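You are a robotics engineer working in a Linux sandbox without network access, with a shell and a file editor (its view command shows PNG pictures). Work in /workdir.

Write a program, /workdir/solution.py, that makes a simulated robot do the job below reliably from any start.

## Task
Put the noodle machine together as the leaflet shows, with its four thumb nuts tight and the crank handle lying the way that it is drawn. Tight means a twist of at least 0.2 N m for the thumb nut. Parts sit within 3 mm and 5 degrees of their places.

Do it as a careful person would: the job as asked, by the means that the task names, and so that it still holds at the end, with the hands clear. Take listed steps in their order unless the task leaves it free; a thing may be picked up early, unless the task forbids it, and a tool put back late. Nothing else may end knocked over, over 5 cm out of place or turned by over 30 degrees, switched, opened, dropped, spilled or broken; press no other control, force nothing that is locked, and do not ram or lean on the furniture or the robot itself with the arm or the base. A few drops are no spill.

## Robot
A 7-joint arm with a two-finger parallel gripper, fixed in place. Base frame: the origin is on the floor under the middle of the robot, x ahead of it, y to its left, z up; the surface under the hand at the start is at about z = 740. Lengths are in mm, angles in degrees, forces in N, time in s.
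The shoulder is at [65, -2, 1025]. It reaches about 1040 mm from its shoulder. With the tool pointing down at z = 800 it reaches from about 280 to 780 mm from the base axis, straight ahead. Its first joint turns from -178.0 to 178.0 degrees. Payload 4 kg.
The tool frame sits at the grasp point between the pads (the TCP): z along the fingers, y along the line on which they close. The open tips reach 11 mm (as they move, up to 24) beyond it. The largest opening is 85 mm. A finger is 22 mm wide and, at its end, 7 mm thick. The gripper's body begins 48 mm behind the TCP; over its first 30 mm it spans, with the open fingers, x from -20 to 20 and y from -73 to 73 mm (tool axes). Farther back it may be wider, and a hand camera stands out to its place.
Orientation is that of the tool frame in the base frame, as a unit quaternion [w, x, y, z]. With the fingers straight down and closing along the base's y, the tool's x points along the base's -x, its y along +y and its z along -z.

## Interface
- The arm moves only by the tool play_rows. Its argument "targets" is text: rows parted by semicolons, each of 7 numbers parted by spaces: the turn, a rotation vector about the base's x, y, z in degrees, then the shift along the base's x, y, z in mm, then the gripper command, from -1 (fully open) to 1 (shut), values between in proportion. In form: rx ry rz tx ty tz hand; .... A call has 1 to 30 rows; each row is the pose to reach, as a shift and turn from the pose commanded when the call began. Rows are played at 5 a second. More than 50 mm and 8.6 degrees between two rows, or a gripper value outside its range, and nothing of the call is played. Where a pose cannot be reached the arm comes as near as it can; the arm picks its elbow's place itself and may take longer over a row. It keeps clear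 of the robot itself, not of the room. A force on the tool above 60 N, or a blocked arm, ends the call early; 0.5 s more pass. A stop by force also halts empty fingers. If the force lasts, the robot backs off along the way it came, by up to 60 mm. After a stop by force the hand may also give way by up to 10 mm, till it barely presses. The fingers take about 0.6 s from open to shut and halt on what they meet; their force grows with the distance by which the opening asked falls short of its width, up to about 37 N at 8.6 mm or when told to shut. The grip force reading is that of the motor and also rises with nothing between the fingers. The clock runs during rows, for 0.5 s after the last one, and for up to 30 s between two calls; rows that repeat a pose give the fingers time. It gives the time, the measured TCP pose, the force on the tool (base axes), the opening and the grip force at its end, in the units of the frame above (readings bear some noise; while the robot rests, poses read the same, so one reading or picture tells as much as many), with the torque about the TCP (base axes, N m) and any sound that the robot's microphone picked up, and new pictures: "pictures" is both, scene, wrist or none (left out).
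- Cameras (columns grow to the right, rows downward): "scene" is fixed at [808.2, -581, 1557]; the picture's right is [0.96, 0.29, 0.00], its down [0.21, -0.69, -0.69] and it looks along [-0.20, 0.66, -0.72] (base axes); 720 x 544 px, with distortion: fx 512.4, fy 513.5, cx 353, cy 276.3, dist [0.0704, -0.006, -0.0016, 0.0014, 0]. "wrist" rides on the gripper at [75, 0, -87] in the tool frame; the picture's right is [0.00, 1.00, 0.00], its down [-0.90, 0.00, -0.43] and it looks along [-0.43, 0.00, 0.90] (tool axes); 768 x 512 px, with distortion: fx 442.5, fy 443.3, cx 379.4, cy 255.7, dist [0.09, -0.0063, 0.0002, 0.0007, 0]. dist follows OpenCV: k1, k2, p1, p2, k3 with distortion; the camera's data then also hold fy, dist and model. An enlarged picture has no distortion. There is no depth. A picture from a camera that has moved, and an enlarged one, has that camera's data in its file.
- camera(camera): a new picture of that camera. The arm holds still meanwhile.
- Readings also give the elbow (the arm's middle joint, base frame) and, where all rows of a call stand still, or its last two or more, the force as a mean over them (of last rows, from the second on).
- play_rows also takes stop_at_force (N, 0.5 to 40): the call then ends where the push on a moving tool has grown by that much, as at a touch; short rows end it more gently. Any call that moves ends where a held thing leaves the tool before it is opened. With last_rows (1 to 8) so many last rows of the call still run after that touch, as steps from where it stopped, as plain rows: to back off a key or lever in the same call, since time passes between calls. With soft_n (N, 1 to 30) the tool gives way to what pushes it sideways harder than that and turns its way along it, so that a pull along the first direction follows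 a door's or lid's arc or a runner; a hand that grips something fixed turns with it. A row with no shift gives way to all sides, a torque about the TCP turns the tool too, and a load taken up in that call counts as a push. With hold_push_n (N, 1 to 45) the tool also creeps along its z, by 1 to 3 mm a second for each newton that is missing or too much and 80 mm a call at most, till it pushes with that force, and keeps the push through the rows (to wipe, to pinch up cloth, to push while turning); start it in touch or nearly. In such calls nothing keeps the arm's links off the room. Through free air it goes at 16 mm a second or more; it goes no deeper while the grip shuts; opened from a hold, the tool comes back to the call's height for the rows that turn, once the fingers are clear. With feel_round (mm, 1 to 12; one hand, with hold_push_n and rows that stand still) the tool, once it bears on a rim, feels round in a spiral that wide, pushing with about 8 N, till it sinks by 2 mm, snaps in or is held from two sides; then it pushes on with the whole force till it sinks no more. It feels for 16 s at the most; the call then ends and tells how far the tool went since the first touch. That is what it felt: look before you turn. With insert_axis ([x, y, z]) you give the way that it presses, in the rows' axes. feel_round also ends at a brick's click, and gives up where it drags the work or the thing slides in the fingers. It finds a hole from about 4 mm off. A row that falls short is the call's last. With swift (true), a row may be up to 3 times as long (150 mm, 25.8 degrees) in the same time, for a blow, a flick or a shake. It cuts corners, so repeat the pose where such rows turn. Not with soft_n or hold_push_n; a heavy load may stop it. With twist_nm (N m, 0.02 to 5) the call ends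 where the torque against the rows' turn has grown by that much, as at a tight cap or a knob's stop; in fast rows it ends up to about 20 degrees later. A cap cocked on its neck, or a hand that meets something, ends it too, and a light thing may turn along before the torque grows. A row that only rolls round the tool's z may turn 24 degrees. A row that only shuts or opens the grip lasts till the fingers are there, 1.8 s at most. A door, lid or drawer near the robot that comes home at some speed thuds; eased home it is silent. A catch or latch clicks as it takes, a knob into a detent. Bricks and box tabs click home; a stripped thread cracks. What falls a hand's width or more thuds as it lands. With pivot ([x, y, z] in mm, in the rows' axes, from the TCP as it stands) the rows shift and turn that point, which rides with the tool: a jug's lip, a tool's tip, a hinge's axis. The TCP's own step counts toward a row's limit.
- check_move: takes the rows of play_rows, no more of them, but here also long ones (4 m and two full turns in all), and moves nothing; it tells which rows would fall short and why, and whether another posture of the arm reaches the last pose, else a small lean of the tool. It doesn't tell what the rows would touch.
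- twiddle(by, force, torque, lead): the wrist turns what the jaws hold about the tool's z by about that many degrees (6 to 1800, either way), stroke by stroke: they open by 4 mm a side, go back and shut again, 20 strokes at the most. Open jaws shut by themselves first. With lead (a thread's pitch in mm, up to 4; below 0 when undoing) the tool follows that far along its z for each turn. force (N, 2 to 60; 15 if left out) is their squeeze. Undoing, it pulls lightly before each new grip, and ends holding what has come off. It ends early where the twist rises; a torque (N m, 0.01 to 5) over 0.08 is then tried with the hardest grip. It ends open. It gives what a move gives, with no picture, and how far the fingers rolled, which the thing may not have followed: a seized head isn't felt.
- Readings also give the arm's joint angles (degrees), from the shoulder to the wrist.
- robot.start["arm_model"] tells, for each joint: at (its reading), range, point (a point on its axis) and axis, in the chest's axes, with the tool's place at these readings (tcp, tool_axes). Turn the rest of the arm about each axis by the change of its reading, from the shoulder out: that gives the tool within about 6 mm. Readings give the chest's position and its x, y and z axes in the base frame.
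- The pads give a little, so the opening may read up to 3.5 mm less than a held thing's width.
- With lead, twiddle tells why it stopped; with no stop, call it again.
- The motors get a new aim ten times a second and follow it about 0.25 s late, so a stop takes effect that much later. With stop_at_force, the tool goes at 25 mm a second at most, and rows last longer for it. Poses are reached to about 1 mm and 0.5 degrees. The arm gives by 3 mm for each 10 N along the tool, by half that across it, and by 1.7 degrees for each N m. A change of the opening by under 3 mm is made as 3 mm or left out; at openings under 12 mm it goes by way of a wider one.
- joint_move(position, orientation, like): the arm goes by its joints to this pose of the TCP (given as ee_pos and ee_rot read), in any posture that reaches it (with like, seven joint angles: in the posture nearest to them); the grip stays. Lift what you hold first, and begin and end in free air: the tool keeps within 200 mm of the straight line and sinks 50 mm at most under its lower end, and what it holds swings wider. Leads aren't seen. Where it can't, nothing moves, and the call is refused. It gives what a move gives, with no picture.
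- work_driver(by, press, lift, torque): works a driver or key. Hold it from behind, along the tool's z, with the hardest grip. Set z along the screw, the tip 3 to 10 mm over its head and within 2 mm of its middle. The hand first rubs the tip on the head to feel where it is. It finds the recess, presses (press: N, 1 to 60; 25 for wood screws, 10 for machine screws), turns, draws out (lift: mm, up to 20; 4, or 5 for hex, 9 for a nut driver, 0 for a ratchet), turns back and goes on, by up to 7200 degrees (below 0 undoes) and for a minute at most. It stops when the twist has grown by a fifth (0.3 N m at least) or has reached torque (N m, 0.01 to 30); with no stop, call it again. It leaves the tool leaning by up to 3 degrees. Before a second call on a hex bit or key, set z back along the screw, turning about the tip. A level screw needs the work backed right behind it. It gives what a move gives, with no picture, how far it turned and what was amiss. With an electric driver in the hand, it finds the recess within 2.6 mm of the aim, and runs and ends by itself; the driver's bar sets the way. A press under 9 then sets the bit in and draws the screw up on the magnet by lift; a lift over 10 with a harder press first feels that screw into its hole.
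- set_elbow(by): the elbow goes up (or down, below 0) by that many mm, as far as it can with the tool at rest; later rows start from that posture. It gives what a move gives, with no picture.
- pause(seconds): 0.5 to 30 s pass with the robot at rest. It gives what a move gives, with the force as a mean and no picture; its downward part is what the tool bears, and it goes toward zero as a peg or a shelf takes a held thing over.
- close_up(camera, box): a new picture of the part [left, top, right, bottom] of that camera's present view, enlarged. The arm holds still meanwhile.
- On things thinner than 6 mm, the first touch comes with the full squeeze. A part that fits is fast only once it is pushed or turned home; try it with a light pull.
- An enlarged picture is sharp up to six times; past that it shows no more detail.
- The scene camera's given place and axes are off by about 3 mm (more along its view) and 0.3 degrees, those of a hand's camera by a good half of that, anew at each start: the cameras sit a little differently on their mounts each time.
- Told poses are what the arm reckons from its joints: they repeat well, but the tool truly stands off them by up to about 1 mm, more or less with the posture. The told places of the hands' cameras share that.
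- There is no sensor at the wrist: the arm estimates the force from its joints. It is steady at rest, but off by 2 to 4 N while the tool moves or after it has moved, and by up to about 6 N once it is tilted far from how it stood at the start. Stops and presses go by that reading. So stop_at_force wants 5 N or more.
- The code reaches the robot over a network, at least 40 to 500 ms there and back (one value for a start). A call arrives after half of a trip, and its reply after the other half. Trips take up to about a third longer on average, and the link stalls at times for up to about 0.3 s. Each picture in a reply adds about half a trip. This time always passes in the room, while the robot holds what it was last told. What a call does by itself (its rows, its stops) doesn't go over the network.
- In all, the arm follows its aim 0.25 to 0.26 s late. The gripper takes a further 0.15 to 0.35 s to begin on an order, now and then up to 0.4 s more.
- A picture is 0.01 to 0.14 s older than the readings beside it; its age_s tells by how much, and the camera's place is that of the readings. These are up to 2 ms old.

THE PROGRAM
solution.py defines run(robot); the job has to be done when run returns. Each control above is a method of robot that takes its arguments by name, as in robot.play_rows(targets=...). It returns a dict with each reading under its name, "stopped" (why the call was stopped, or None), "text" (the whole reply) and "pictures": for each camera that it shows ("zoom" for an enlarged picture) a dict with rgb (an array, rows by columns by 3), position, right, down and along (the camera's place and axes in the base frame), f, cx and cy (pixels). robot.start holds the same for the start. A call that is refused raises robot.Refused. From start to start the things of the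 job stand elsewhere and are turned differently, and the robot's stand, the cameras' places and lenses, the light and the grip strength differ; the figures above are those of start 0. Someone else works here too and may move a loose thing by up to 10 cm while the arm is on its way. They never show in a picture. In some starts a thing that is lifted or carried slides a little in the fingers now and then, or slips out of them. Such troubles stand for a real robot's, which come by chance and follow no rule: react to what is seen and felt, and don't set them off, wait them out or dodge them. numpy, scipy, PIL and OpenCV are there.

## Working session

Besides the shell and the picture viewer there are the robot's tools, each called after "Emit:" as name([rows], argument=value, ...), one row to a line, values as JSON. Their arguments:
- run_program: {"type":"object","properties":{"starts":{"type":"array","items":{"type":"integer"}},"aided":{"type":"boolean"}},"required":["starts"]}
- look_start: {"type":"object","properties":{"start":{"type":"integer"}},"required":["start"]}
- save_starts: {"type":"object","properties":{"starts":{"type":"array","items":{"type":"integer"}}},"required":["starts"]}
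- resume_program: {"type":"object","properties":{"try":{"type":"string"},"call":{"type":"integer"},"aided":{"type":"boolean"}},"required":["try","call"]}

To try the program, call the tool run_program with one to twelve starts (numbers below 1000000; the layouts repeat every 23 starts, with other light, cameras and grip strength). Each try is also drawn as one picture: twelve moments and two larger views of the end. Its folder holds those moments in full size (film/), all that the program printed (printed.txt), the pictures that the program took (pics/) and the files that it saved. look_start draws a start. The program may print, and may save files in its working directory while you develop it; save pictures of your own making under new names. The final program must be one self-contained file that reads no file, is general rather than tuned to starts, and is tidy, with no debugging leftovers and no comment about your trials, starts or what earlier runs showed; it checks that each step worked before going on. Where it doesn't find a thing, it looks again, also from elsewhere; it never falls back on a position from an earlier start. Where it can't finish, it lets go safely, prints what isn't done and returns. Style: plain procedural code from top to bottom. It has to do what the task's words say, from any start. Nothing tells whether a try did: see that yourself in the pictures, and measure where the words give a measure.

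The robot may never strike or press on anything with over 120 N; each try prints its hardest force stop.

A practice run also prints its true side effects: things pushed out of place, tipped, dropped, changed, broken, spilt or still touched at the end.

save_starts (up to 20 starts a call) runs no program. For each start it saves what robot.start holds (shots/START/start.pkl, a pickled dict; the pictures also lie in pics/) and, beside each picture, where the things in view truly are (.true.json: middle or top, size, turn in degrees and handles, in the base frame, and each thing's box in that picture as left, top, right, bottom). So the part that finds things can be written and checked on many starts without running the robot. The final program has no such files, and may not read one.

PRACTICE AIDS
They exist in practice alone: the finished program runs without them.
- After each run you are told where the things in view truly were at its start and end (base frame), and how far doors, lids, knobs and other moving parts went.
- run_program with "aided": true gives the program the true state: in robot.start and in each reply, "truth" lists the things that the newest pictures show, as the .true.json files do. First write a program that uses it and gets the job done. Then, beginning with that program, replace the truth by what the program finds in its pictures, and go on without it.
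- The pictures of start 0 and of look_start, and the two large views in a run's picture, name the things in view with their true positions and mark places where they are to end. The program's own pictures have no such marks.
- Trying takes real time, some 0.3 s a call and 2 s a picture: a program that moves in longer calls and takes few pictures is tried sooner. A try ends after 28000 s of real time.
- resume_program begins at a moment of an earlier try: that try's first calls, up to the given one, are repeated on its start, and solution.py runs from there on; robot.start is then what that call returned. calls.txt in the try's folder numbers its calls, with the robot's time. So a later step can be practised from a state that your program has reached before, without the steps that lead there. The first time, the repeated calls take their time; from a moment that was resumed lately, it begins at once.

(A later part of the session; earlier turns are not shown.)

```bash
cd /workdir && cat src/e_plan.py
```

```text
# ---------------------------------------------------------------- choosing grasps and ways

THINGS = []
UPRIGHT = np.eye(4)
DROPS = (0, 3, 6, 10, 15)
MOST_DROP = {'crank handle': 0, 'thumb nut': 0, 'finger guard': 3, 'feed chute': 3}
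ENTRY = {'catcher': 13, 'ribbed roller': 35, 'smooth roller': 24, 'clamp bar': 27, 'thumb nut': 17, 'finger guard': 17, 'feed chute': 17}
HALF_TURNS = [pose(), pose(yaw=180)]
ROLLS = [pose(roll=a) for a in (0, 15, -15, 30, -30, 38, -38, 45, -45)]
SYMMETRIES = {'catcher': [pose()], 'crank handle': [pose()], 'smooth roller': ROLLS[:5],
              'ribbed roller': [r @ h for r in ROLLS for h in HALF_TURNS],
              'thumb nut': [pose(yaw=a) for a in range(0, 360, 30)]}

# Where to take each part: x, y, the direction in which the jaws close, the width, heights for the finger tips, a cost.
HOLDS = {
    'catcher': [(0, -40.6, 90, 4.8, (17, 21), 0), (0, -40.6, 0, 39.4, (16, 20), 1.5)]
    + [(x, y, 0, 2.5, (4,), 4) for x in (-65.65, 65.65) for y in (-20, 0, 20)]
    + [(x, 41.65, 90, 2.5, (4,), 3) for x in (-35, 0, 35)] + [(x, -41.65, 90, 2.5, (4,), 4) for x in (-45, 45)],
    'ribbed roller': [(0, 0, 90, 24.4, (-8, -5), 0)] + [(x, 0, 90, 24.4, (-8, -5), 4) for x in (-25, 25)],
    'smooth roller': [(4, 0, 90, 37.7, (-12, -8), 0)] + [(x, 0, 90, 37.7, (-12, -8), 4) for x in (-12, 20)],
    'bearing block': [(0, 0, 0, 21.6, (16, 22, 27, 30), 0), (0, 0, 90, 34, (16,), 1)],
    'clamp bar': [(0, 0, 0, 19.8, (1.5, 3.5), 0), (0, 0, 90, 71.8, (1.5, 3), 0.3)],
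    'thumb nut': [(0, 0, a, 25.3, (4,), 0) for a in range(0, 180, 30)],
    'finger guard': [(0, 0, a, 17.6, (6,), 0.2 * (a != 90)) for a in range(0, 180, 15)],
    'feed chute': [(x, y, 0, 4, (5,), abs(y) / 15) for x in (-54, 54) for y in (-15, 0, 15)]
    + [(x, 0, 90, 64, (1.5,), 1) for x in (-54, 54)],
    'crank handle': [(11.7, y, 0, 7.9, (2,), abs(y + 36) / 10) for y in (-36, -28, -42)]
    + [(42, -65.5, 90, 18, (2,), 2.9)],
    'frame': [(114.6, 0, 90, 39.6, (50, 58), 0)],
}
# How to take a toppled part from any side: the direction in which the jaws close, the width, its half sizes across.
TIPPING_HOLDS = {'thumb nut': [(90, 25.3, 12.55, 7.45)], 'clamp bar': [(90, 71.8, 9.9, 4.95)],
                 'bearing block': [(0, 21.6, 17, 19.5), (90, 34, 10.8, 19.5)]}


def add_thing(name, T=None, on=None):
    """List a thing. Until it has a pose it is lost; what sits in the cradle or the frame goes where that goes.

    A part that has fallen may lie in any way. If it lies askew on other things, it keeps the views that show it so.
    """
    THINGS.append({'name': name, 'shape': SHAPES[name], 'T': T, 'on': on, 'lost': T is None, 'fallen': False, 'askew': []})
    return THINGS[-1]


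def move_thing(thing, T):
    for other in THINGS:
        if other['on'] is thing:
            other.update(T=T @ inverse(thing['T']) @ other['T'], lost=False)
    thing.update(T=T, lost=False)


def lose(thing):
    thing['on'] = None
    for other in THINGS:
        other['lost'] |= other is thing or other['on'] is thing


def named(name):
    return [thing for thing in THINGS if thing['name'] == name]


def obstacles(*left_out):
    left_out += (STATE['held'],)
    return [(t['shape'], t['T']) for t in THINGS if not t['lost'] and not any(t is other for other in left_out)]


def middle_of(name, T):
    return apply(T, SHAPES[name]['middle'])


def inside_work_area(places):
    """How far the places lie inside the outline round the job's things, where the table is known to be free."""
    return -(places[..., :2] @ STATE['work area'][:, :2].T + STATE['work area'][:, 2]).max(-1)


def tidied(name, T):
    """Among the like poses of a symmetric part, the one for which its grasps are listed."""
    if 'roller' in name:
        return T @ pose(roll=np.degrees(np.arctan2(-T[2, 1], T[2, 2])))
    if name == 'thumb nut' and abs(T[2, 2]) < 0.985:
        return T @ pose(yaw=np.degrees(np.arctan2(-T[2, 1], -T[2, 0])))
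    if name == 'clamp bar' and T[2, 2] < -0.3:
        return T @ pose(z=SHAPES[name]['high'][2], pitch=180)
    return T


def grasps_of(thing):
    """The tool's poses in the part's axes, leaning about the line on which the jaws close."""
    name, grasps = thing['name'], []
    for x, y, closing, width, floors, cost in HOLDS[name]:
        for flip, lean, (rank, floor) in itertools.product((0, 180), (0, 8, 16, 24, 32, 40, 47), enumerate(floors)):
            sine = np.sin(np.radians(lean))
            tips = pose(x, y, floor, closing - 90 + flip) @ pose(8 * sine, 0, 11 * sine, pitch=-lean) @ DOWN
            G = tips @ pose(z=-tip_length(width))
            grasps.append({'G': G, 'width': width, 'cost': cost + 0.4 * rank + (lean / 30) ** 2,
                           'direct': cost < 3 and not (name == 'thumb nut' and lean) or 'roller' in name})
    for closing, width, *half in TIPPING_HOLDS.get(name, []) if thing['T'][2, 2] < 0.97 else []:
        for flip, side, lean in itertools.product((0, 180), (0, 90, 180, 270), (0, 20, 37, 45, 53, 70)):
            back = turn([0, side + lean, 0])[::2, 2].round(6)
            x, z = np.sign(back) * np.maximum(1.5 + 11 * abs(back[::-1]) - half, -8 * abs(back))
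            tips = pose(0, 0, half[1], closing - 90 + flip) @ pose(x, 0, z, pitch=side + lean) @ DOWN
            G = tips @ pose(z=-tip_length(width))
            grasps.append({'G': G, 'width': width, 'cost': 1 + 0.5 * (lean in (20, 70)), 'direct': False})
    return grasps


def clears_table(T, width):
    points = hand_shape(width)['skin']
    return (apply(T, points)[:, 2] > TABLE + np.where(points[:, 2] < -45, 6, 0.7)).all()


def room(T, width, things, way=(0, 0, 1)):
    """The hand's least distance from the things as it comes along the way to this pose."""
    points, least = apply(T, hand_shape(width)['skin']), 5.0
    for distance in (0, 8, 20, 40, 70):
        least = clearance(points + distance * np.array(way), things, least)
        if least < 0.7:
            return 0.0
    return least


def crowding(gap):
    return (max(0.0, 4 - gap) / 1.6) ** 2 if gap > 0 else np.inf


def look_pose(T):
    return T @ pose(z=-70)


def rate_pick(thing, grasp):
    """The cost of taking the thing with this grasp, and how far to open for it."""
    T, width, others = thing['T'] @ grasp['G'], grasp['width'], obstacles(thing)
    if not clears_table(T, width) or strain(look_pose(T)) == np.inf:
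        return np.inf, None
    best = 0.0, None
    for margin in (10, 7, 5, 3.5):
        opening = float(np.clip(width + 2 * margin, 14, 85))
        if min(margin, 5) > best[0]:
            gap = room(T, opening, others + [(thing['shape'], thing['T'])])
            best = max(best, (min(margin, gap), opening), key=lambda b: b[0])
    if best[0] and clearance(apply(look_pose(T), hand_shape(85)['skin']), others) < 8:
        return np.inf, None
    return crowding(best[0]), best[1]


def release_width(width):
    return float(np.clip(width + 5, 14, 85))


def way_out(T):
    """The steepest way up that runs along the pads."""
    way = np.array([0, 0, 1.0]) - T[2, 1] * T[:3, 1]
    return way / np.linalg.norm(way)


def rate_place(thing, T, width, staging):
    """The cost of letting go with the tool at T, and how far above it the hand has to stay."""
    best, most = (np.inf, None), 0 if staging else MOST_DROP.get(thing['name'], DROPS[-1])
    for drop in DROPS:
        if drop <= most and drop / 3 < best[0] and clears_table(shifted(T, [0, 0, drop]), width):
            ways = [(0, 0, 1)] + [way_out(T) * 0.3] * bool(abs(T[2, 1]) > 0.1)
            gap = min(room(shifted(T, [0, 0, drop]), release_width(width), obstacles(thing), way) for way in ways)
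            best = min(best, (drop / 3 + crowding(gap), drop), key=lambda b: b[0])
    return best


def arrival_strain(T, entry):
    first = strain(T)
    return first if first == np.inf else max(first, strain(shifted(T, entry)))


def plan_move(thing, goals, staging, limit):
    """The cheapest grasp with which the thing can be taken and brought to one of the goals (pose, cost, entry)."""
    upside_down_nut = thing['name'] == 'thumb nut' and thing['T'][2, 2] < -0.985
    options = []
    for grasp in grasps_of(thing):
        if (staging or grasp['direct']) and clears_table(thing['T'] @ grasp['G'], grasp['width']):
            arrivals = None
            for S in SYMMETRIES['thumb nut'][:6] if upside_down_nut else [UPRIGHT]:
                turned = dict(grasp, G=S @ grasp['G'])
                cost = grasp['cost'] + strain(thing['T'] @ turned['G'])
                if cost < limit:
                    arrivals = arrivals or [(extra + arrival_strain(goal @ grasp['G'], entry), goal) for goal, extra, entry in goals]
                    options += [(cost + more, turned, goal @ S.T) for more, goal in arrivals if cost + more < limit]
    best = None
    for cost, grasp, goal in sorted(options, key=lambda option: option[0]):
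        if cost >= limit:
            break
        if 'opening' not in grasp:
            grasp['crowding'], grasp['opening'] = rate_pick(thing, grasp)
        if cost + grasp['crowding'] < limit:
            more, drop = rate_place(thing, goal @ grasp['G'], grasp['width'], staging)
            if cost + grasp['crowding'] + more < limit:
                limit = cost + grasp['crowding'] + more
                best = dict(grasp, goal=goal, drop=drop, total=limit, staging=staging)
    return best


def entry_of(name, place):
    """From where, in the frame's axes, a part goes straight to its place: there it still hangs free of the machine."""
    return np.array([31.0, 0, 0] if name == 'crank handle' else [0, 0, ENTRY.get(name, 116 - place[2])], float)


def goals_for(name, place):
    """The poses in which a part sits rightly at its place. A nut may be set on a bit askew where the arm is short."""
    F = named('frame')[0]['T']
    T, entry = F @ pose(*place), F[:3, :3] @ entry_of(name, place)
    goals = [(T @ S, (abs(S[2, 1]) * 1.5) ** 2, entry) for S in SYMMETRIES.get(name, HALF_TURNS)]
    if name == 'thumb nut':
        outward = pose(*T[:3, 3], to_polar(T, 0)[0])
        goals += [(outward @ pose(pitch=-lean) @ inverse(outward) @ G, 2 * lean, entry) for G, _, _ in goals for lean in (1.5, 3)]
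    return goals


def free_spots(thing, rest):
    """For each heading, the poses (with a cost) in which the part would lie free among the job's things."""
    free = np.ones((600, 600), np.uint8)
    for shape, T in obstacles(thing):
        corners = apply(T, np.vstack(shape['solids']))[:, :2]
        cv2.fillConvexPoly(free, cv2.convexHull(np.rint(corners / 4 + 300).astype(np.int32)), 0)
    gaps = 4 * cv2.distanceTransform(free, cv2.DIST_L2, 3)
    grid = 4.0 * np.dstack(np.meshgrid(*[np.arange(-300, 300)] * 2))
    inside = inside_work_area(grid)
    handy = (inside > 0) & (abs(np.linalg.norm(grid - STATE['shoulder'][:2], axis=2) - 600) < 270)
    rows, columns = 4 * np.array(np.nonzero(handy[::4, ::4]))
    places = np.c_[grid[rows, columns], np.full(len(rows), TABLE)]
    distant = np.linalg.norm(places - thing['T'][:3, 3], axis=1) / 400
    distant += (np.maximum(50 - inside[rows, columns], 0) / 30) ** 2
    distant += sum(4 * (np.linalg.norm(places - place, axis=1) < 60) for missing, place in STATE['misses'] if missing == 'room')
    spots = []
    for yaw in range(0, 360, 20):
        T = pose(yaw=yaw) @ rest
        T[:2, 3] -= middle_of(thing['name'], T)[:2]
        cells = np.unique(np.rint(apply(T, skin_of(thing['shape']))[:, :2] / 4).astype(int), axis=0)
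        gap = gaps[rows[:, None] + cells[:, 1], columns[:, None] + cells[:, 0]].min(1)
        support = (inside[rows[:, None] + cells[:, 1], columns[:, None] + cells[:, 0]] > 0).mean(1)
        costs = (np.maximum(50 - gap, 0) / 22) ** 2 + 12 * (1 - support) + distant
        spots.append([(shifted(T, places[i]), costs[i]) for i in np.argsort(costs)[:400:2] if gap[i] >= 8 and support[i] > 0.75])
    return spots


def spots_toward(thing, rest, goals, staging, limit):
    """Free spots, listed as goals, from which the part could go on to one of the given goals."""
    usable, others = [], obstacles(thing)
    for grasp in grasps_of(thing) if goals else []:
        lying = shifted(rest, [0, 0, TABLE]) @ grasp['G']
        if (staging or grasp['direct']) and lying[2, 2] < -0.5 and clears_table(lying, grasp['width']):
            options = [(grasp['cost'] + extra + arrival_strain(goal @ grasp['G'], entry), goal) for goal, extra, entry in goals]
            options = [option for option in sorted(options, key=lambda option: option[0])[:3] if option[0] < limit]
            for cost, goal in options[:3 if staging else 1]:
                cost += rate_place(thing, goal @ grasp['G'], grasp['width'], staging)[0]
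                usable.append((cost, grasp['G'], grasp['width']))
    usable = sorted((u for u in usable if u[0] < limit), key=lambda u: u[0])[:8]
    spots = []
    for same_heading in free_spots(thing, rest) if usable else []:
        rated = [min(((extra + cost + strain(T @ G), T, G, width) for cost, G, width in usable), key=lambda r: r[0]) for T, extra in same_heading]
        rated = [r for r in sorted(rated, key=lambda r: r[0])[:45:3] if r[0] < limit]
        roomy = ((T, cost, [0, 0, 20]) for cost, T, G, width in rated if room(T @ G, width + 10, others) > 3)
        spots += itertools.islice(roomy, 4)
    return spots


def plan_staging(thing, goals, limit):
    """A move to a free spot from which the part can go on to the goals; a toppled one is tipped up in stages."""
    rests, staging = RESTS[thing['name']], False
    sides = [rest @ S for rest in rests if abs(rest[2, 2]) < 0.5 for S in HALF_TURNS]
    for lying in [rests[:1]] + [sides, [rest for rest in rests if rest[2, 2] < -0.5]] * bool(thing['T'][2, 2] < 0.97):
        spots = [spot for rest in lying for spot in spots_toward(thing, rest, goals, staging, limit)]
        for _ in range(6):
            plan = plan_move(thing, spots, True, limit + 10)
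            if plan is None:
                break
            was, thing['T'] = thing['T'], tidied(thing['name'], plan['goal'])
            onward = plan_move(thing, goals, staging, limit)
            thing['T'] = was
            if onward:
                return plan
            spots = [spot for spot in spots if not np.allclose(spot[0][:, 3], plan['goal'][:, 3])]
        goals, staging, limit = spots, True, limit + 10
    return None


def plan_clearing(things):
    """A move that takes a loose part away from beside one of the things."""
    for thing, other in itertools.product(things, THINGS):
        if other is not thing and other['name'] in PARTS and other['on'] is None and not other['lost']:
            if clearance(apply(thing['T'], skin_of(thing['shape'])), [(other['shape'], other['T'])]) < 25:
                spots = [(T, cost, [0, 0, 20]) for rest in RESTS[other['name']] for S in HALF_TURNS
                         for same_heading in free_spots(other, rest @ S) for T, cost in same_heading[:30:10]]
                plan = plan_move(other, spots, True, 26.0)
                if plan:
                    return other, plan
    return None, None


def choose_move(things, goals):
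    """Which of the things to take, and how: straight to a goal where that goes well, else by way of a free spot."""
    ready = [thing for thing in things if not thing['askew'] or 'roller' in thing['name']]
    plan, thing = min([(plan_move(thing, goals, False, 16.0), thing) for thing in ready] + [(None, None)],
                      key=lambda p: p[0]['total'] if p[0] else np.inf)
    if plan is None or plan['total'] > 9:
        for other in things:
            staged = plan_staging(other, goals, plan['total'] - 4 if plan else 16.0)
            if staged:
                return other, staged
    return (thing, plan) if plan else plan_clearing(things)


def crank_room(F):
    """How far the crank would stay from the leaflet on its way in, if the frame stood at F."""
    name, place = STEPS[-1]
    points = [apply(F @ pose(*(place + share * entry_of(name, place))), skin_of(SHAPES[name])) for share in (0, 1)]
    return clearance(np.vstack(points), [(thing['shape'], thing['T']) for thing in named('leaflet')])


def drag_goals(frame):
    """Where a short pull at its gearbox can bring the frame so that the crank gets room. It turns as it slides."""
    others = obstacles(frame, *[thing for thing in THINGS if thing['on'] is frame])
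    centre, goals = pose(*frame['shape']['middle'][:2]), []
    for length, direction in itertools.product((10, 16, 22, 28, 35, 42), np.radians(np.arange(0, 360, 15))):
        x, y = length * np.cos(direction), length * np.sin(direction)
        F = frame['T'] @ centre @ pose(x, y, 0, 0.68 * y) @ inverse(centre)
        if abs(y) < 30 and crank_room(F) > 14:
            gap = clearance(apply(F, skin_of(frame['shape'])), others)
            goals += [(F, length / 20 + crowding(gap / 3) + crowding(crank_room(F) / 6), [0, 0, 0])] * bool(gap > 4)
    return goals


def carried_points():
    points, held = hand_shape(STATE['width'])['skin'][::5], STATE['held']
    points = points[points[:, 2] > -280]
    return points if held is None else np.vstack([points, apply(STATE['in hand'], skin_of(held['shape'])[::2])])


def cheapest_walk(costs, heights, start, end):
    """The cheapest walk through a grid of (stage of turning, row, column), in which the turning only goes on."""
    index, links = np.arange(costs.size).reshape(costs.shape), []
    for step in itertools.product((0, 1), (-1, 0, 1), (-1, 0, 1)):
        here, there = (tuple(slice(max(0, -sign * s), n - max(0, sign * s)) for s, n in zip(step, costs.shape)) for sign in (1, -1))
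        length = np.linalg.norm(np.multiply(step, (10, 15, 15))) + abs(heights[here] - heights[there])
        links.append([(length * (costs[here] + costs[there])).ravel(), index[here].ravel(), index[there].ravel()])
    prices, origins, ends = (np.concatenate(column) for column in zip(*links))
    before = dijkstra(csr_matrix((prices, (origins, ends)), (costs.size,) * 2), indices=index[start], return_predecessors=True)[1]
    walk = [index[end]]
    while walk[-1] != index[start]:
        walk.append(before[walk[-1]])
    return np.unravel_index(walk[::-1], costs.shape)


def low_route(goal):
    """Poses that bring the load over the goal close above the table, round other things rather than over them.

    A roller is drawn straight up out of its place and goes across at one height.
    """
    start, (a, b), points = STATE['tool'], polar_ends(goal), carried_points()
    load = apply(STATE['in hand'], skin_of(STATE['held']['shape']))
    grid = np.dstack(np.meshgrid(*[5.0 * np.arange(-150, 151)] * 2)) + (start[:2, 3] + goal[:2, 3]) / 2
    ground = np.maximum(relief(obstacles(), grid, TABLE), np.where(inside_work_area(grid) < -45, TABLE + 60, 0))
    ground = cv2.dilate(ground.astype(np.float32), cv2.getStructuringElement(cv2.MORPH_ELLIPSE, (7, 7)))
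    places, heights, costs = grid[60:-60:3, 60:-60:3], [], []
    shares = np.linspace(0, 1, 2 + int(max(abs(b[0] + b[5] - a[0] - a[5]), np.linalg.norm(b[3:5] - a[3:5])) / 9))
    for polar in a + shares[:, None] * (b - a):
        R = from_polar(polar)[:3, :3]
        heights.append(resting_height(ground, points @ R.T, 5.0, 60, 3) + 12)
        wrist = np.dstack([places, heights[-1]]) - WRIST_TO_TCP * R[:, 2] - STATE['shoulder']
        twist = polar[0] + polar[5] - np.degrees(np.arctan2(wrist[..., 1], wrist[..., 0]))
        awkward = np.maximum(abs(np.linalg.norm(wrist, axis=2) - 520) - 195, 0) + np.maximum(abs(twist) - 155, 0)
        fall = heights[-1] + (load @ R[2]).min() - TABLE
        astray = np.maximum(25 - inside_work_area(places + R[:2] @ load.mean(0)), 0)
        costs.append(1 + 3 * awkward + (astray / 15) ** 2 + (fall / 30) ** 2 * ('roller' not in STATE['held']['name']))
    first, last = (np.rint((T[1::-1, 3] - places[0, 0, ::-1]) / 15).clip(0, len(places) - 1).astype(int) for T in (start, goal))
    walk = cheapest_walk(np.array(costs), np.array(heights), (0, *first), (len(shares) - 1, *last))
    track = np.c_[places[walk[1:]], shares[walk[0]]]
    track[0, :2], track[-1, :2] = start[:2, 3], goal[:2, 3]
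    track[1:-1] = (track[:-2] + track[1:-1] + track[2:]) / 3
    z = np.array(heights)[walk]
    z[0], z[-1] = max(z[0], start[2, 3]), max(z[-1], goal[2, 3])
    apart = np.maximum(abs(np.arange(len(z))[:, None] - np.arange(len(z))) - 1, 0)
    z = (z - 25 * apart * ('roller' not in STATE['held']['name'])).max(1)
    for rise in (0, 15, 40, 80):
        path = [within_reach(pose(x, y, height + rise) @ pose(*-T[:3, 3]) @ T)
                for (x, y, share), height in zip(track, z) for T in [from_polar(a + share * (b - a))]]
        if all(clearance(apply(T, points), obstacles(), 5) >= 5 and apply(T, points)[:, 2].min() > TABLE + 5 for T in path):
            break
    note('  low route: %d steps, rise %d, heights' % (len(z), rise), np.round(z[::3] - TABLE).astype(int).tolist())
    return path
```

View /workdir/runs/030_start129/film.png

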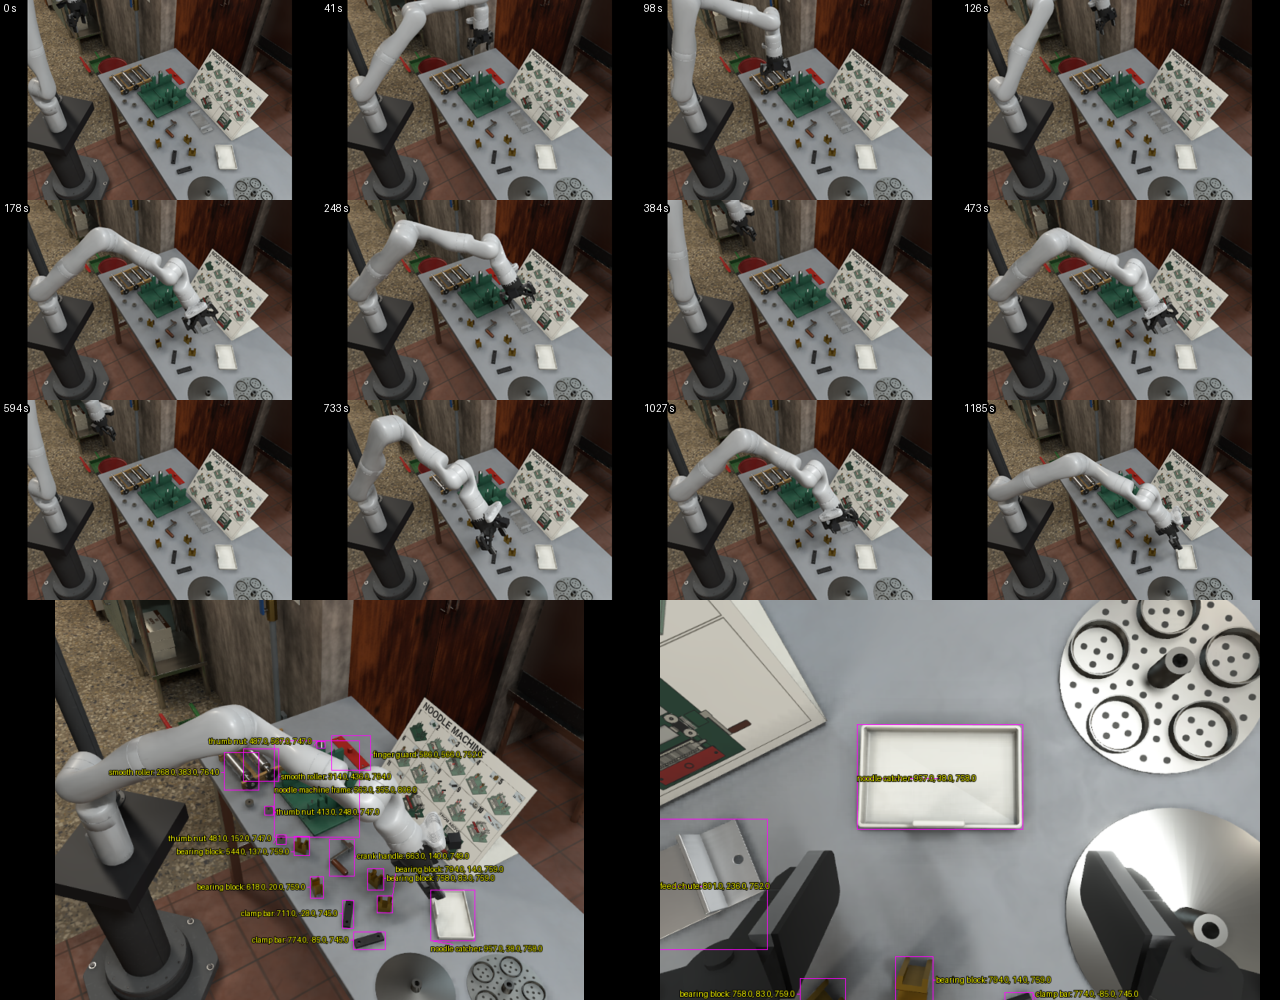

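View /workdir/runs/030_start124/film.png

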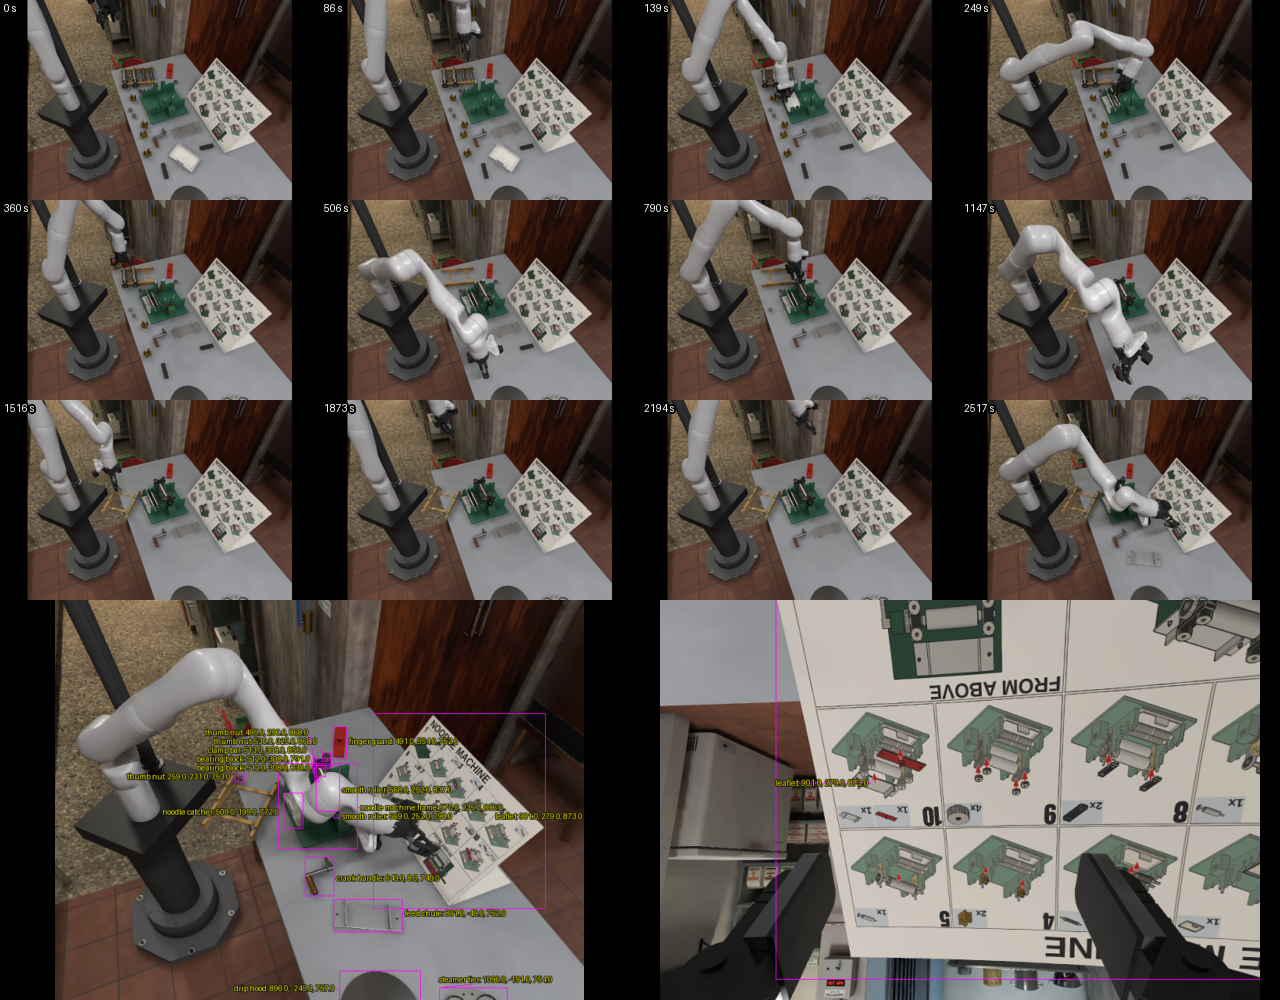

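```bash
cd /workdir && ls runs/030_start124/film && ls runs/030_start124/pics | wc -l && awk '$2>780 && $2<1200' runs/030_start124/calls.txt | cut -c1-200 | tr '\n' ';' | head -c 6000
```

```text
00_0s.png
01_86s.png
02_139s.png
03_249s.png
04_360s.png
05_506s.png
06_790s.png
07_1147s.png
08_1516s.png
09_1873s.png
10_2194s.png
11_2517s.png
722
347 786.6 s twiddle;348 787.6 s play_rows;349 790.4 s play_rows;350 791.1 s play_rows;351 803.5 s twiddle;352 804.5 s play_rows;353 806.0 s play_rows;354 806.1 s camera;355 808.7 s play_rows;356 808.8 s camera;357 810.9 s play_rows;358 812.4 s play_rows;359 815.2 s play_rows;360 816.0 s play_rows;361 816.7 s play_rows;362 817.5 s play_rows;363 818.9 s play_rows;364 818.9 s camera;365 824.5 s play_rows;366 824.5 s camera;367 826.5 s play_rows;368 827.2 s play_rows;369 828.3 s play_rows;370 829.1 s play_rows;371 829.1 s camera;372 830.0 s play_rows;373 830.8 s play_rows;374 831.6 s play_rows;375 833.5 s play_rows;376 835.0 s play_rows;377 837.0 s play_rows;378 838.3 s play_rows;379 902.2 s twiddle;380 903.2 s play_rows;381 907.5 s play_rows;382 910.5 s play_rows;383 911.3 s play_rows;384 975.4 s twiddle;385 976.4 s play_rows;386 980.8 s play_rows;387 983.7 s play_rows;388 984.5 s play_rows;389 1013.3 s twiddle;390 1014.3 s play_rows;391 1016.3 s play_rows;392 1017.0 s play_rows;393 1028.7 s twiddle;394 1029.7 s play_rows;395 1031.4 s play_rows;396 1031.5 s camera;397 1034.2 s play_rows;398 1034.3 s camera;399 1035.8 s play_rows;400 1037.2 s play_rows;401 1039.9 s play_rows;402 1040.7 s play_rows;403 1041.5 s play_rows;404 1042.2 s play_rows;405 1043.8 s play_rows;406 1043.8 s camera;407 1050.5 s play_rows;408 1052.1 s play_rows;409 1054.7 s play_rows;410 1054.8 s camera;411 1058.0 s play_rows;412 1058.1 s camera;413 1062.8 s play_rows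;414 1063.9 s play_rows;415 1064.0 s camera;416 1069.4 s play_rows;417 1069.5 s camera;418 1072.1 s play_rows;419 1072.2 s camera;420 1074.6 s play_rows;421 1074.7 s camera;422 1077.5 s play_rows;423 1077.5 s camera;424 1081.2 s play_rows;425 1081.2 s camera;426 1083.9 s play_rows;427 1083.9 s camera;428 1090.6 s play_rows;429 1090.7 s camera;430 1090.8 s close_up;431 1094.5 s play_rows;432 1094.5 s camera;433 1094.7 s close_up;434 1098.6 s play_rows;435 1098.7 s camera;436 1101.7 s play_rows;437 1101.8 s camera;438 1104.2 s play_rows;439 1104.2 s camera;440 1106.9 s play_rows;441 1107.0 s camera;442 1109.0 s play_rows;443 1109.1 s camera;444 1112.3 s play_rows;445 1112.3 s camera;446 1124.2 s play_rows;447 1124.3 s camera;448 1126.9 s play_rows;449 1127.1 s camera;450 1129.6 s play_rows;451 1129.7 s camera;452 1131.9 s play_rows;453 1131.9 s camera;454 1134.9 s play_rows;455 1135.0 s camera;456 1137.8 s play_rows;457 1137.8 s camera;458 1147.4 s play_rows;459 1147.5 s camera;460 1147.6 s close_up;461 1151.3 s play_rows;462 1151.3 s camera;463 1151.5 s close_up;464 1155.2 s play_rows;465 1155.3 s camera;466 1155.4 s close_up;467 1159.8 s play_rows;468 1159.9 s camera;469 1160.0 s close_up;470 1166.8 s play_rows;471 1166.8 s camera;472 1170.6 s play_rows;473 1170.7 s camera;474 1172.9 s play_rows;475 1173.0 s camera;476 1175.7 s play_rows;477 1175.7 s camera;478 1177.9 s play_rows;479 1178.0 s camera;480 1181.8 s play_rows;481 1181.9 s camera;482 1189.0 s play_rows;483 1189.1 s camera;484 1190.8 s play_rows;485 1192.2 s play_rows;486 1195.0 s play_rows;487 1195.7 s play_rows;488 1196.5 s play_rows;489 1197.2 s play_rows;490 1198.8 s play_rows;491 1198.9 s camera;
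```

```bash
cd /workdir && cat src/g_handle.py
```

```text
# ---------------------------------------------------------------- taking and setting down


def feel_to(T, force=10.0):
    """Move gently to a pose; tells whether the hand met something on the way."""
    stopped = follow([T], 5.0, stop_at_force=force)['stopped']
    check_load()
    return bool(stopped)


def raise_hand(height):
    free = shifted(STATE['tool'], 20 * way_out(STATE['tool']) * (STATE['held'] is None))
    rest = height - (free - STATE['tool'])[2, 3]
    pace = 25.0 if STATE['held'] is None else 10.0
    follow([within_reach(shifted(free, [0, 0, h])) for h in np.linspace(0, rest, 5)], pace)
    check_load()


def give_up_on(thing, why):
    STATE['misses'].append((thing['name'], middle_of(thing['name'], thing['T'])))
    lose(thing)
    raise Trouble(why)


def sight(thing):
    """Make sure from close by that a loose thing lies where it is thought to, and refine its pose."""
    view, name, was = look(), thing['name'], thing['T']
    if thing['on'] is not None:
        cradle = thing['on']
        T, score = refit_thing(cradle, [view], 4.0)
        note('  cradle', np.round(step_of(inverse(cradle['T']) @ T), 1), round(score, 2))
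        if score < least_score('cradle'):
            lose(cradle)
            raise Trouble('the cradle is not where it was')
        move_thing(cradle, T)
    T, score = refit_thing(thing, [view], 6.0)
    if thing['on'] is None and not thing['askew']:
        search = search_area([view], was[:3, 3], 60 + thing['shape']['radius'])
        for rest in RESTS[name] if thing['fallen'] else RESTS[name][:1]:
            for U, rival in matches(name, search, 3, rest, thing)[:1]:
                note('  rival', np.round(middle_of(name, U) - middle_of(name, was), 1), np.round(U[2, :3], 1), round(rival, 2))
                apart = np.linalg.norm(middle_of(name, U) - middle_of(name, T))
                same = apart < thing['shape']['radius'] or score < least_score(name)
                if same and rival > (1.15 if U[2, :3] @ T[2, :3] > 0.9 else 1.0) * score and in_sight(thing, U, [view]):
                    T, score = U, rival
    note('  sight', name, np.round(step_of(inverse(was) @ T), 1), round(score, 2))
    if score < least_score(name) * (1.0 if thing['askew'] else 0.7):
        give_up_on(thing, 'the %s is not where it was' % name)
    move_thing(thing, tidied(name, T))
    if thing['askew']:
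        thing['askew'] = thing['askew'] + [view]


def mark_load(thing, grasp):
    """Learn where the gripped part's edges show while it still lies as it was seen, to hold later pictures against."""
    tool, shape = STATE['tool'], thing['shape']
    T = tool @ inverse(grasp['G']) if thing['askew'] else thing['T']
    view, others = look(), obstacles(thing)
    U, score = fit(shape, T, [view], [1, 1, 0.05, 0.02, 0.02, 0.5], [2.5, 2.5, 0, 0, 0, 0], level(shifted(T, tool[:3, 3] - T[:3, 3])), others)
    note('  gripped', np.round(step_of(inverse(tool) @ U @ grasp['G']), 1), round(score, 2))
    T = U if score > 0.2 else tool @ inverse(grasp['G'])
    index = visible_edges(shape, T, view, others)
    marks = {key: shape[key][index] for key in ('points', 'tangent', 'n1', 'n2', 'length')}
    if len(index) > 5:
        profile = edge_profiles(shape, T, view, index, 6)
        offset, merit = nearest_edges(profile, 1.3)
        size = (profile['points'] - view['T'][:3, 3]) @ view['T'][:3, 2] / view['lens'][0]
        seen = profile['points'] + (offset * size)[:, None] * profile['normal'] @ view['T'][:3, :2].T
        marks['points'] = apply(inverse(T), seen)
        marks = {key: values[merit > 0.2] for key, values in marks.items()}
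    note('  marks', len(marks['points']), 'of', len(index))
    STATE.update({'held': thing, 'hold': STATE['width'], 'in hand': inverse(tool) @ T, 'as taken': inverse(tool) @ T,
                  'marks': dict(shape, **marks, sharp=np.ones(len(marks['points']), bool), radius=0)})
    thing.update(on=None, askew=[])


def take(thing, plan):
    """Look at a part from close by and grip it. Returns False where it turns out to need another grasp."""
    STATE['grip'] = -1.0
    for _ in range(3):
        travel(look_pose(thing['T'] @ plan['G']))
        sight(thing)
        cost, opening = rate_pick(thing, plan)
        T = thing['T'] @ plan['G']
        if cost + strain(T) > 25:
            return False
        if pose_error(look_pose(T))[0] < 12 and pose_error(look_pose(T))[1] < 10:
            break
    set_opening(opening)
    follow([shifted(T, [0, 0, 45])], 20.0)
    if feel_to(T) and pose_error(T)[0] > 2.5:
        give_up_on(thing, 'the fingers met something at the ' + thing['name'])
    settle(T)
    set_opening(plan['width'] - 14 if plan['width'] > 27 else 0)
    note('  closed', STATE['width'], STATE['reply']['gripper_force'], np.round(step_of(inverse(T) @ STATE['tool']), 1), STATE['reply']['force'], 't=%.1f' % STATE['reply']['time'])
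    if not max(1.2, plan['width'] - 3.6) < STATE['width'] < plan['width'] + 2.5:
        set_opening(max(opening, STATE['width'] + 4))
        give_up_on(thing, 'the fingers missed the ' + thing['name'])
    return True


def sight_load(view):
    """See how the part sits in the fingers: it may have slid down along the pads, or turned between them."""
    thing, tool = STATE['held'], STATE['tool']
    pads = tool @ pose(z=tip_length(STATE['hold']) - 6)
    pads[:3, :3] = np.column_stack([np.cross(tool[:3, 1], way_out(tool)), tool[:3, 1], way_out(tool)])
    turning = 1.0 if thing['name'] == 'finger guard' else 0.15
    tries = [fit(STATE['marks'], tool @ STATE['in hand'], [dict(view, hand=[])], [0.15 * k, 0.15, 0.4 * k, turning, 0.4 * k, turning], reach, pads)
             for k, reach in ((1, None), (3, [6, 0, 14, 0, 24, 0]))]
    T, score = tries[1] if tries[1][1] > 1.25 * tries[0][1] else tries[0]
    note('  load', [(np.round(step_of(inverse(pads) @ U @ inverse(tool @ STATE['as taken']) @ pads), 1), round(float(s), 2)) for U, s in tries])
    if score > 0.2:
        STATE['in hand'], view['hand'] = inverse(tool) @ T, view['hand'][:1] + [(thing['shape'], T)]


def sight_frame(view):
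    """Where the view shows the frame, make sure that it still stands there; refine its pose if edges show both ways."""
    frame = named('frame')[0]
    shape, others, T = frame['shape'], obstacles(frame), shifted(frame['T'], [0, 0, TABLE - frame['T'][2, 3]])
    T, score = fit(shape, T, [view], [1, 1, 0.25, 0.001, 0.001, 0.08], [4, 4, 0, 0, 0, 1.5], others=others, margin=1.3)
    tangents = shape['tangent'][visible_edges(shape, T, view, others)]
    note('  frame', np.round(step_of(inverse(frame['T']) @ T), 2), len(tangents), round(score, 2))
    if score < 0.2 and len(tangents) > 220:
        raise Trouble('the frame is not where it was')
    if score > 0.2 and (abs(tangents[:, :2]) < 0.5).sum(0).min() > 80:
        move_thing(frame, T)


def line_up(seat, offset):
    """Hold the part at the offset from its seat (both in the frame's axes), as the camera sees the two."""
    frame = named('frame')[0]
    for _ in range(4):
        view = look()
        sight_load(view)
        sight_frame(view)
        T = frame['T'] @ shifted(seat, offset) @ inverse(STATE['in hand'])
        if joints_for(T) is None or pose_error(T)[1] > 12:
            raise Trouble('the %s has turned too far in the fingers' % STATE['held']['name'])
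        off, turned = pose_error(T)
        if off > 5:
            settle(shifted(T, [0, 0, max(0, STATE['tool'][2, 3] - T[2, 3])]), 1.5, 1.0)
            if feel_to(T) and pose_error(T)[0] > 3:
                raise Trouble('something is in the way over the frame')
        settle(T)
        check_load()
        if off < 1.5 and turned < 1:
            break


def let_go():
    thing = STATE['held']
    thing.update(T=STATE['tool'] @ STATE['in hand'], lost=False)
    set_opening(release_width(STATE['hold']))
    STATE['held'] = None


def set_down(goal):
    """Stand the held part on the table. The spot counts as blocked unless the part gets there."""
    thing = STATE['held']
    STATE['misses'].append(('room', middle_of(thing['name'], goal)))
    carry(goal @ inverse(STATE['in hand']))
    sight_load(look())
    T = goal @ inverse(STATE['in hand'])
    if joints_for(T) is None or not clears_table(shifted(T, [0, 0, 4]), STATE['hold']):
        T = shifted(STATE['tool'], [0, 0, TABLE - apply(STATE['tool'], carried_points())[:, 2].min()])
    settle(shifted(T, [0, 0, max(10, STATE['tool'][2, 3] - T[2, 3])]), 1.5, 1.0)
    feel_to(shifted(T, [0, 0, -2]), 7.0)
    note('  set down', STATE['reply']['stopped'], np.round(STATE['tool'][:3, 3] - T[:3, 3], 1))
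    if STATE['tool'][2, 3] > T[2, 3] + 15:
        raise Trouble('something is in the way on the table')
    STATE['misses'].pop()
    let_go()
    thing['T'] = tidied(thing['name'], goal)
    raise_hand(50)


def put_aside():
    """Stand the held part on a free spot, upright if that can be done with this grip."""
    thing, G, options = STATE['held'], inverse(STATE['in hand']), []
    thing['T'] = STATE['tool'] @ STATE['in hand']
    for rank, rest in enumerate(rest @ S for rest in RESTS[thing['name']] for S in HALF_TURNS):
        for same_heading in free_spots(thing, rest) if (rest @ G)[2, 2] < -0.5 else []:
            options += [(cost + strain(T @ G) + 3 * bool(rank > 1), T) for T, cost in same_heading[::5]]
    options = sorted(options, key=lambda option: option[0])[:40]
    rated = [(cost + min(20, rate_place(thing, shifted(T @ G, [0, 0, 3]), STATE['hold'], True)[0]), T) for cost, T in options]
    if not rated:
        raise Trouble('there is no room to put the %s down' % thing['name'])
    set_down(min(rated, key=lambda option: option[0])[1])
    thing['fallen'] = True


# ---------------------------------------------------------------- fitting the parts

ARM_GIVES = 8.0
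NUT_OPENING = 38.0
THREAD = 6.0
# Twists for a thumb nut in N m: one that even a weak grip passes on, and one that is tried after it.
SNUG, FIRM = 0.23, 0.35


def insert(name, seat, entry, drop):
    """Bring the held part from its entry to its seat; where it catches, look again and feel for the way in."""
    frame, way = named('frame')[0], entry / np.linalg.norm(entry)
    slack = {'thumb nut': THREAD + 3, 'crank handle': 3.0}.get(name, 4.0)
    for attempt in range(4):
        line_up(seat, entry)
        outward = frame['T'][:3, :3] @ way
        T = shifted(frame['T'] @ seat @ inverse(STATE['in hand']), drop * outward)
        feel_to(shifted(T, -1.5 * outward * (drop == 0)))
        note('  placed', bool(STATE['reply']['stopped']), np.round(frame['T'][:3, :3].T @ (STATE['tool'][:3, 3] - T[:3, 3]), 1), STATE['reply']['force'])
        caught = (STATE['tool'][:3, 3] - T[:3, 3]) @ outward > slack
        if caught and (attempt > 0 or name == 'crank handle') and drop == 0:
            play([STATE['tool']] * 5, hold_push_n=10, feel_round=4, insert_axis=list(-outward))
            check_load()
            note('  felt', np.round(frame['T'][:3, :3].T @ (STATE['tool'][:3, 3] - T[:3, 3]), 1), STATE['reply']['stopped'])
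        left = (STATE['tool'][:3, 3] - T[:3, 3]) @ outward
        if left < slack:
            return
        follow([shifted(STATE['tool'], (np.linalg.norm(entry) - left - drop) * outward)], 8.0)
        check_load()
    raise Trouble('the %s does not go in' % name)


def straddle(seat):
    """Set the open fingers round the nut, their tips just over the bar, and turn back the wound-up wrist."""
    set_opening(NUT_OPENING)
    tool = STATE['tool']
    wound = to_polar(tool, STATE['reply']['joint angles'][6])[5] - 45
    drive([tool @ pose(yaw=share * wound) for share in (0.25, 0.5, 0.75, 1)], 10.0)
    tool = STATE['tool']
    feel_to(shifted(tool, seat[:3, 3] - (4.5 + tip_length(25)) * tool[:3, 2] - tool[:3, 3]))


def twist_nut(nut, seat, by, torque):
    """Twiddle the nut on by so many degrees at the most; tells whether it came tight."""
    straddle(seat)
    ending = take_reading(STATE['robot'].twiddle(by=by, force=20, torque=torque, lead=1.0))['stopped'] or ''
    note('  twiddle', torque, np.round(STATE['tool'][:3, 3] - seat[:3, 3], 1), np.round(STATE['reply']['joint angles']), STATE['reply'].get('fingers rolled'), STATE['width'], ending)
    if np.linalg.norm(STATE['tool'][:2, 3] - seat[:2, 3]) > 6 or STATE['width'] < 20:
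        set_opening(NUT_OPENING)
        lose(nut)
        raise Trouble('the thumb nut is not between the fingers')
    twist = re.search(r'at about ([\d.]+) N m', ending)
    return 'rose to the torque' in ending or twist is not None and float(twist.group(1)) >= SNUG


def screw_down(nut, seat):
    """Twiddle a nut on its stud until it has twice felt tight. One that does not take the thread is drawn off."""
    STATE['held'] = None
    nut.update(T=seat, lost=False)
    for _ in range(7):
        if twist_nut(nut, seat, 1800, SNUG) and (twist_nut(nut, seat, 120, FIRM) or twist_nut(nut, seat, 360, SNUG)):
            set_opening(NUT_OPENING)
            return
    straddle(seat)
    set_opening(0)
    nut['T'] = shifted(seat, [0, 0, THREAD])
    mark_load(nut, {'G': inverse(nut['T']) @ STATE['tool']})
    if not feel_to(shifted(STATE['tool'], [0, 0, 20]), 12.0):
        raise Trouble('the thumb nut does not take the thread')
    STATE['held'] = None
    set_opening(NUT_OPENING)
    lose(nut)
    raise Trouble('the thumb nut is not tight')


def return_to_nut(nut, place):
    """Bring the open fingers down round a nut that already sits on its stud."""
    G = grasps_of(nut)[0]['G']
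    T = min(goals_for('thumb nut', place), key=lambda goal: goal[1] + arrival_strain(goal[0] @ G, goal[2]))[0] @ G
    travel(within_reach(shifted(T, [0, 0, 60])))
    set_opening(NUT_OPENING + 4)
    settle(within_reach(shifted(T, [0, 0, 25])))
    if feel_to(T) and pose_error(T)[0] > 5:
        give_up_on(nut, 'the fingers met something at the thumb nut')


def misfit(name, T, place):
    """How far a pose is from a place in the frame, as a share of what may be allowed."""
    seat = named('frame')[0]['T'] @ pose(*place)
    axes = [0] if 'roller' in name else [2] if name == 'thumb nut' else [0, 2]
    cosines = (seat[:3, axes] * T[:3, axes]).sum(0)
    cosines[0] = cosines[0] if name in SYMMETRIES and name != 'ribbed roller' else abs(cosines[0])
    # The crank sags by the play of its square shaft, and a wrong setting is a quarter turn off.
    point, angle = (SOCKET_END, 12.0) if name == 'crank handle' else (SHAPES[name]['middle'], 5.0)
    off = np.linalg.norm(apply(T, point) - apply(seat, point))
    return max(off / 3.0, np.degrees(np.arccos(min(1.0, cosines.min()))) / angle)


def sits_rightly(thing, place):
    """See that the part which was let go sits at its place."""
    view = look()
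    sight_frame(view)
    name, seat = thing['name'], thing['T']
    if name == 'crank handle':
        T, score = fit(thing['shape'], seat, [view], [1, 0.1, 0.1, 2, 1, 0.5], [12, 0, 0, 8, 0, 0], seat @ pose(*SOCKET_END), obstacles(thing))
    else:
        T, score = fit(thing['shape'], seat, [view], [0.3, 0.3, 1, 0.3, 0.3, 0.3], [0, 0, 12, 0, 0, 0], level(seat), obstacles(thing))
    note('  check', np.round(step_of(inverse(level(seat)) @ T @ inverse(seat) @ level(seat)), 1), round(score, 2), 'misfit %.2f' % misfit(name, T, place))
    return score > 0.7 * least_score(name) and misfit(name, T, place) < 1


def lies_at(thing, place):
    """Whether a part that was thought loose is at the place; a nut may still stand anywhere on its thread."""
    heights = (0, THREAD / 2, THREAD, 1.5 * THREAD) if thing['name'] == 'thumb nut' else (0,)
    return any(misfit(thing['name'], shifted(thing['T'], [0, 0, -height]), place) < 1 for height in heights)


def finish(thing, place, seat):
    """Tighten a nut or let go of any other part, take the hand away, and see that the part sits rightly."""
    frame = named('frame')[0]
    if thing['name'] == 'thumb nut':
        seat = pose(*place)
        screw_down(thing, frame['T'] @ seat)
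    else:
        let_go()
    thing.update(T=frame['T'] @ seat, on=frame, place=place, askew=[])
    raise_hand(60)
    if not sits_rightly(thing, place):
        lose(thing)
        raise Trouble('the %s does not sit rightly' % thing['name'])


def fit_part(name, place):
    """Bring one more part of this kind to its place, or to a handier spot on the way there."""
    frame = named('frame')[0]
    loose = [thing for thing in named(name) if thing['on'] is not frame and not thing['lost']]
    if frame['lost'] or not loose:
        raise Trouble('the %s is not to be found' % ('frame' if frame['lost'] else name))
    for thing in loose:
        if lies_at(thing, place):
            if name == 'thumb nut':
                return_to_nut(thing, place)
                finish(thing, place, pose(*place))
            thing.update(on=frame, place=place, askew=[])
            return
    thing, plan = choose_move(loose, goals_for(name, place))
    if plan is None:
        give_up_on(loose[0], 'there is no way to bring the %s to its place' % name)
    note('STEP', name, place, 'staging %s cost %.1f drop %d opening %d width %.1f' % tuple(plan[k] for k in ('staging', 'total', 'drop', 'opening', 'width')), 'lean %d' % np.degrees(np.arccos(-(thing['T'] @ plan['G'])[2, 2] * 0.99999)), np.round(thing['T'][:3, 3]), np.round(thing['T'][2, :3], 1), '->', np.round(plan['goal'][2, :3], 1), 't=%.0f' % STATE['reply']['time'])
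    STATE['trouble spot'] = thing['T'][:3, 3]
    seat, entry = inverse(frame['T']) @ plan['goal'], entry_of(name, place)
    if not take(thing, plan):
        return
    mark_load(thing, plan)
    if plan['staging']:
        set_down(plan['goal'])
        return
    carry(frame['T'] @ shifted(seat, entry + [0, 0, 15]) @ inverse(STATE['in hand']))
    STATE['trouble spot'] = apply(frame['T'], place)
    insert(name, seat, entry, plan['drop'])
    finish(thing, place, seat)


def make_room():
    """Where the leaflet is in the crank's way, slide the frame a little, as soon as the things round it allow that."""
    frame = named('frame')[0]
    plan = not frame['lost'] and crank_room(frame['T']) < 8 and plan_move(frame, drag_goals(frame), True, 16.0)
    if plan and take(frame, plan):
        T = plan['goal'] @ inverse(frame['T']) @ STATE['tool']
        pull = T[:3, 3] - STATE['tool'][:3, 3]
        follow([shifted(T, ARM_GIVES * pull / np.linalg.norm(pull))], 4.0, stop_at_force=40)
        note('DRAG', np.round(step_of(inverse(frame['T']) @ plan['goal']), 1), [STATE['reply'][k] for k in ('stopped', 'force', 'wrist_torque', 'grip_width')])
        set_opening(plan['opening'])
        move_thing(frame, plan['goal'])
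        STATE['trouble spot'] = frame['T'][:3, 3]
        recover()


def recover():
    """After trouble: free the hand, and see how things now stand."""
    if STATE['held'] is not None:
        put_aside()
    else:
        raise_hand(60)
    STATE['grip'] = -1.0
    lost = [thing['T'][:3, 3] for thing in lost_things() if thing['T'] is not None]
    review(lost[0] if lost else STATE['trouble spot'])
```

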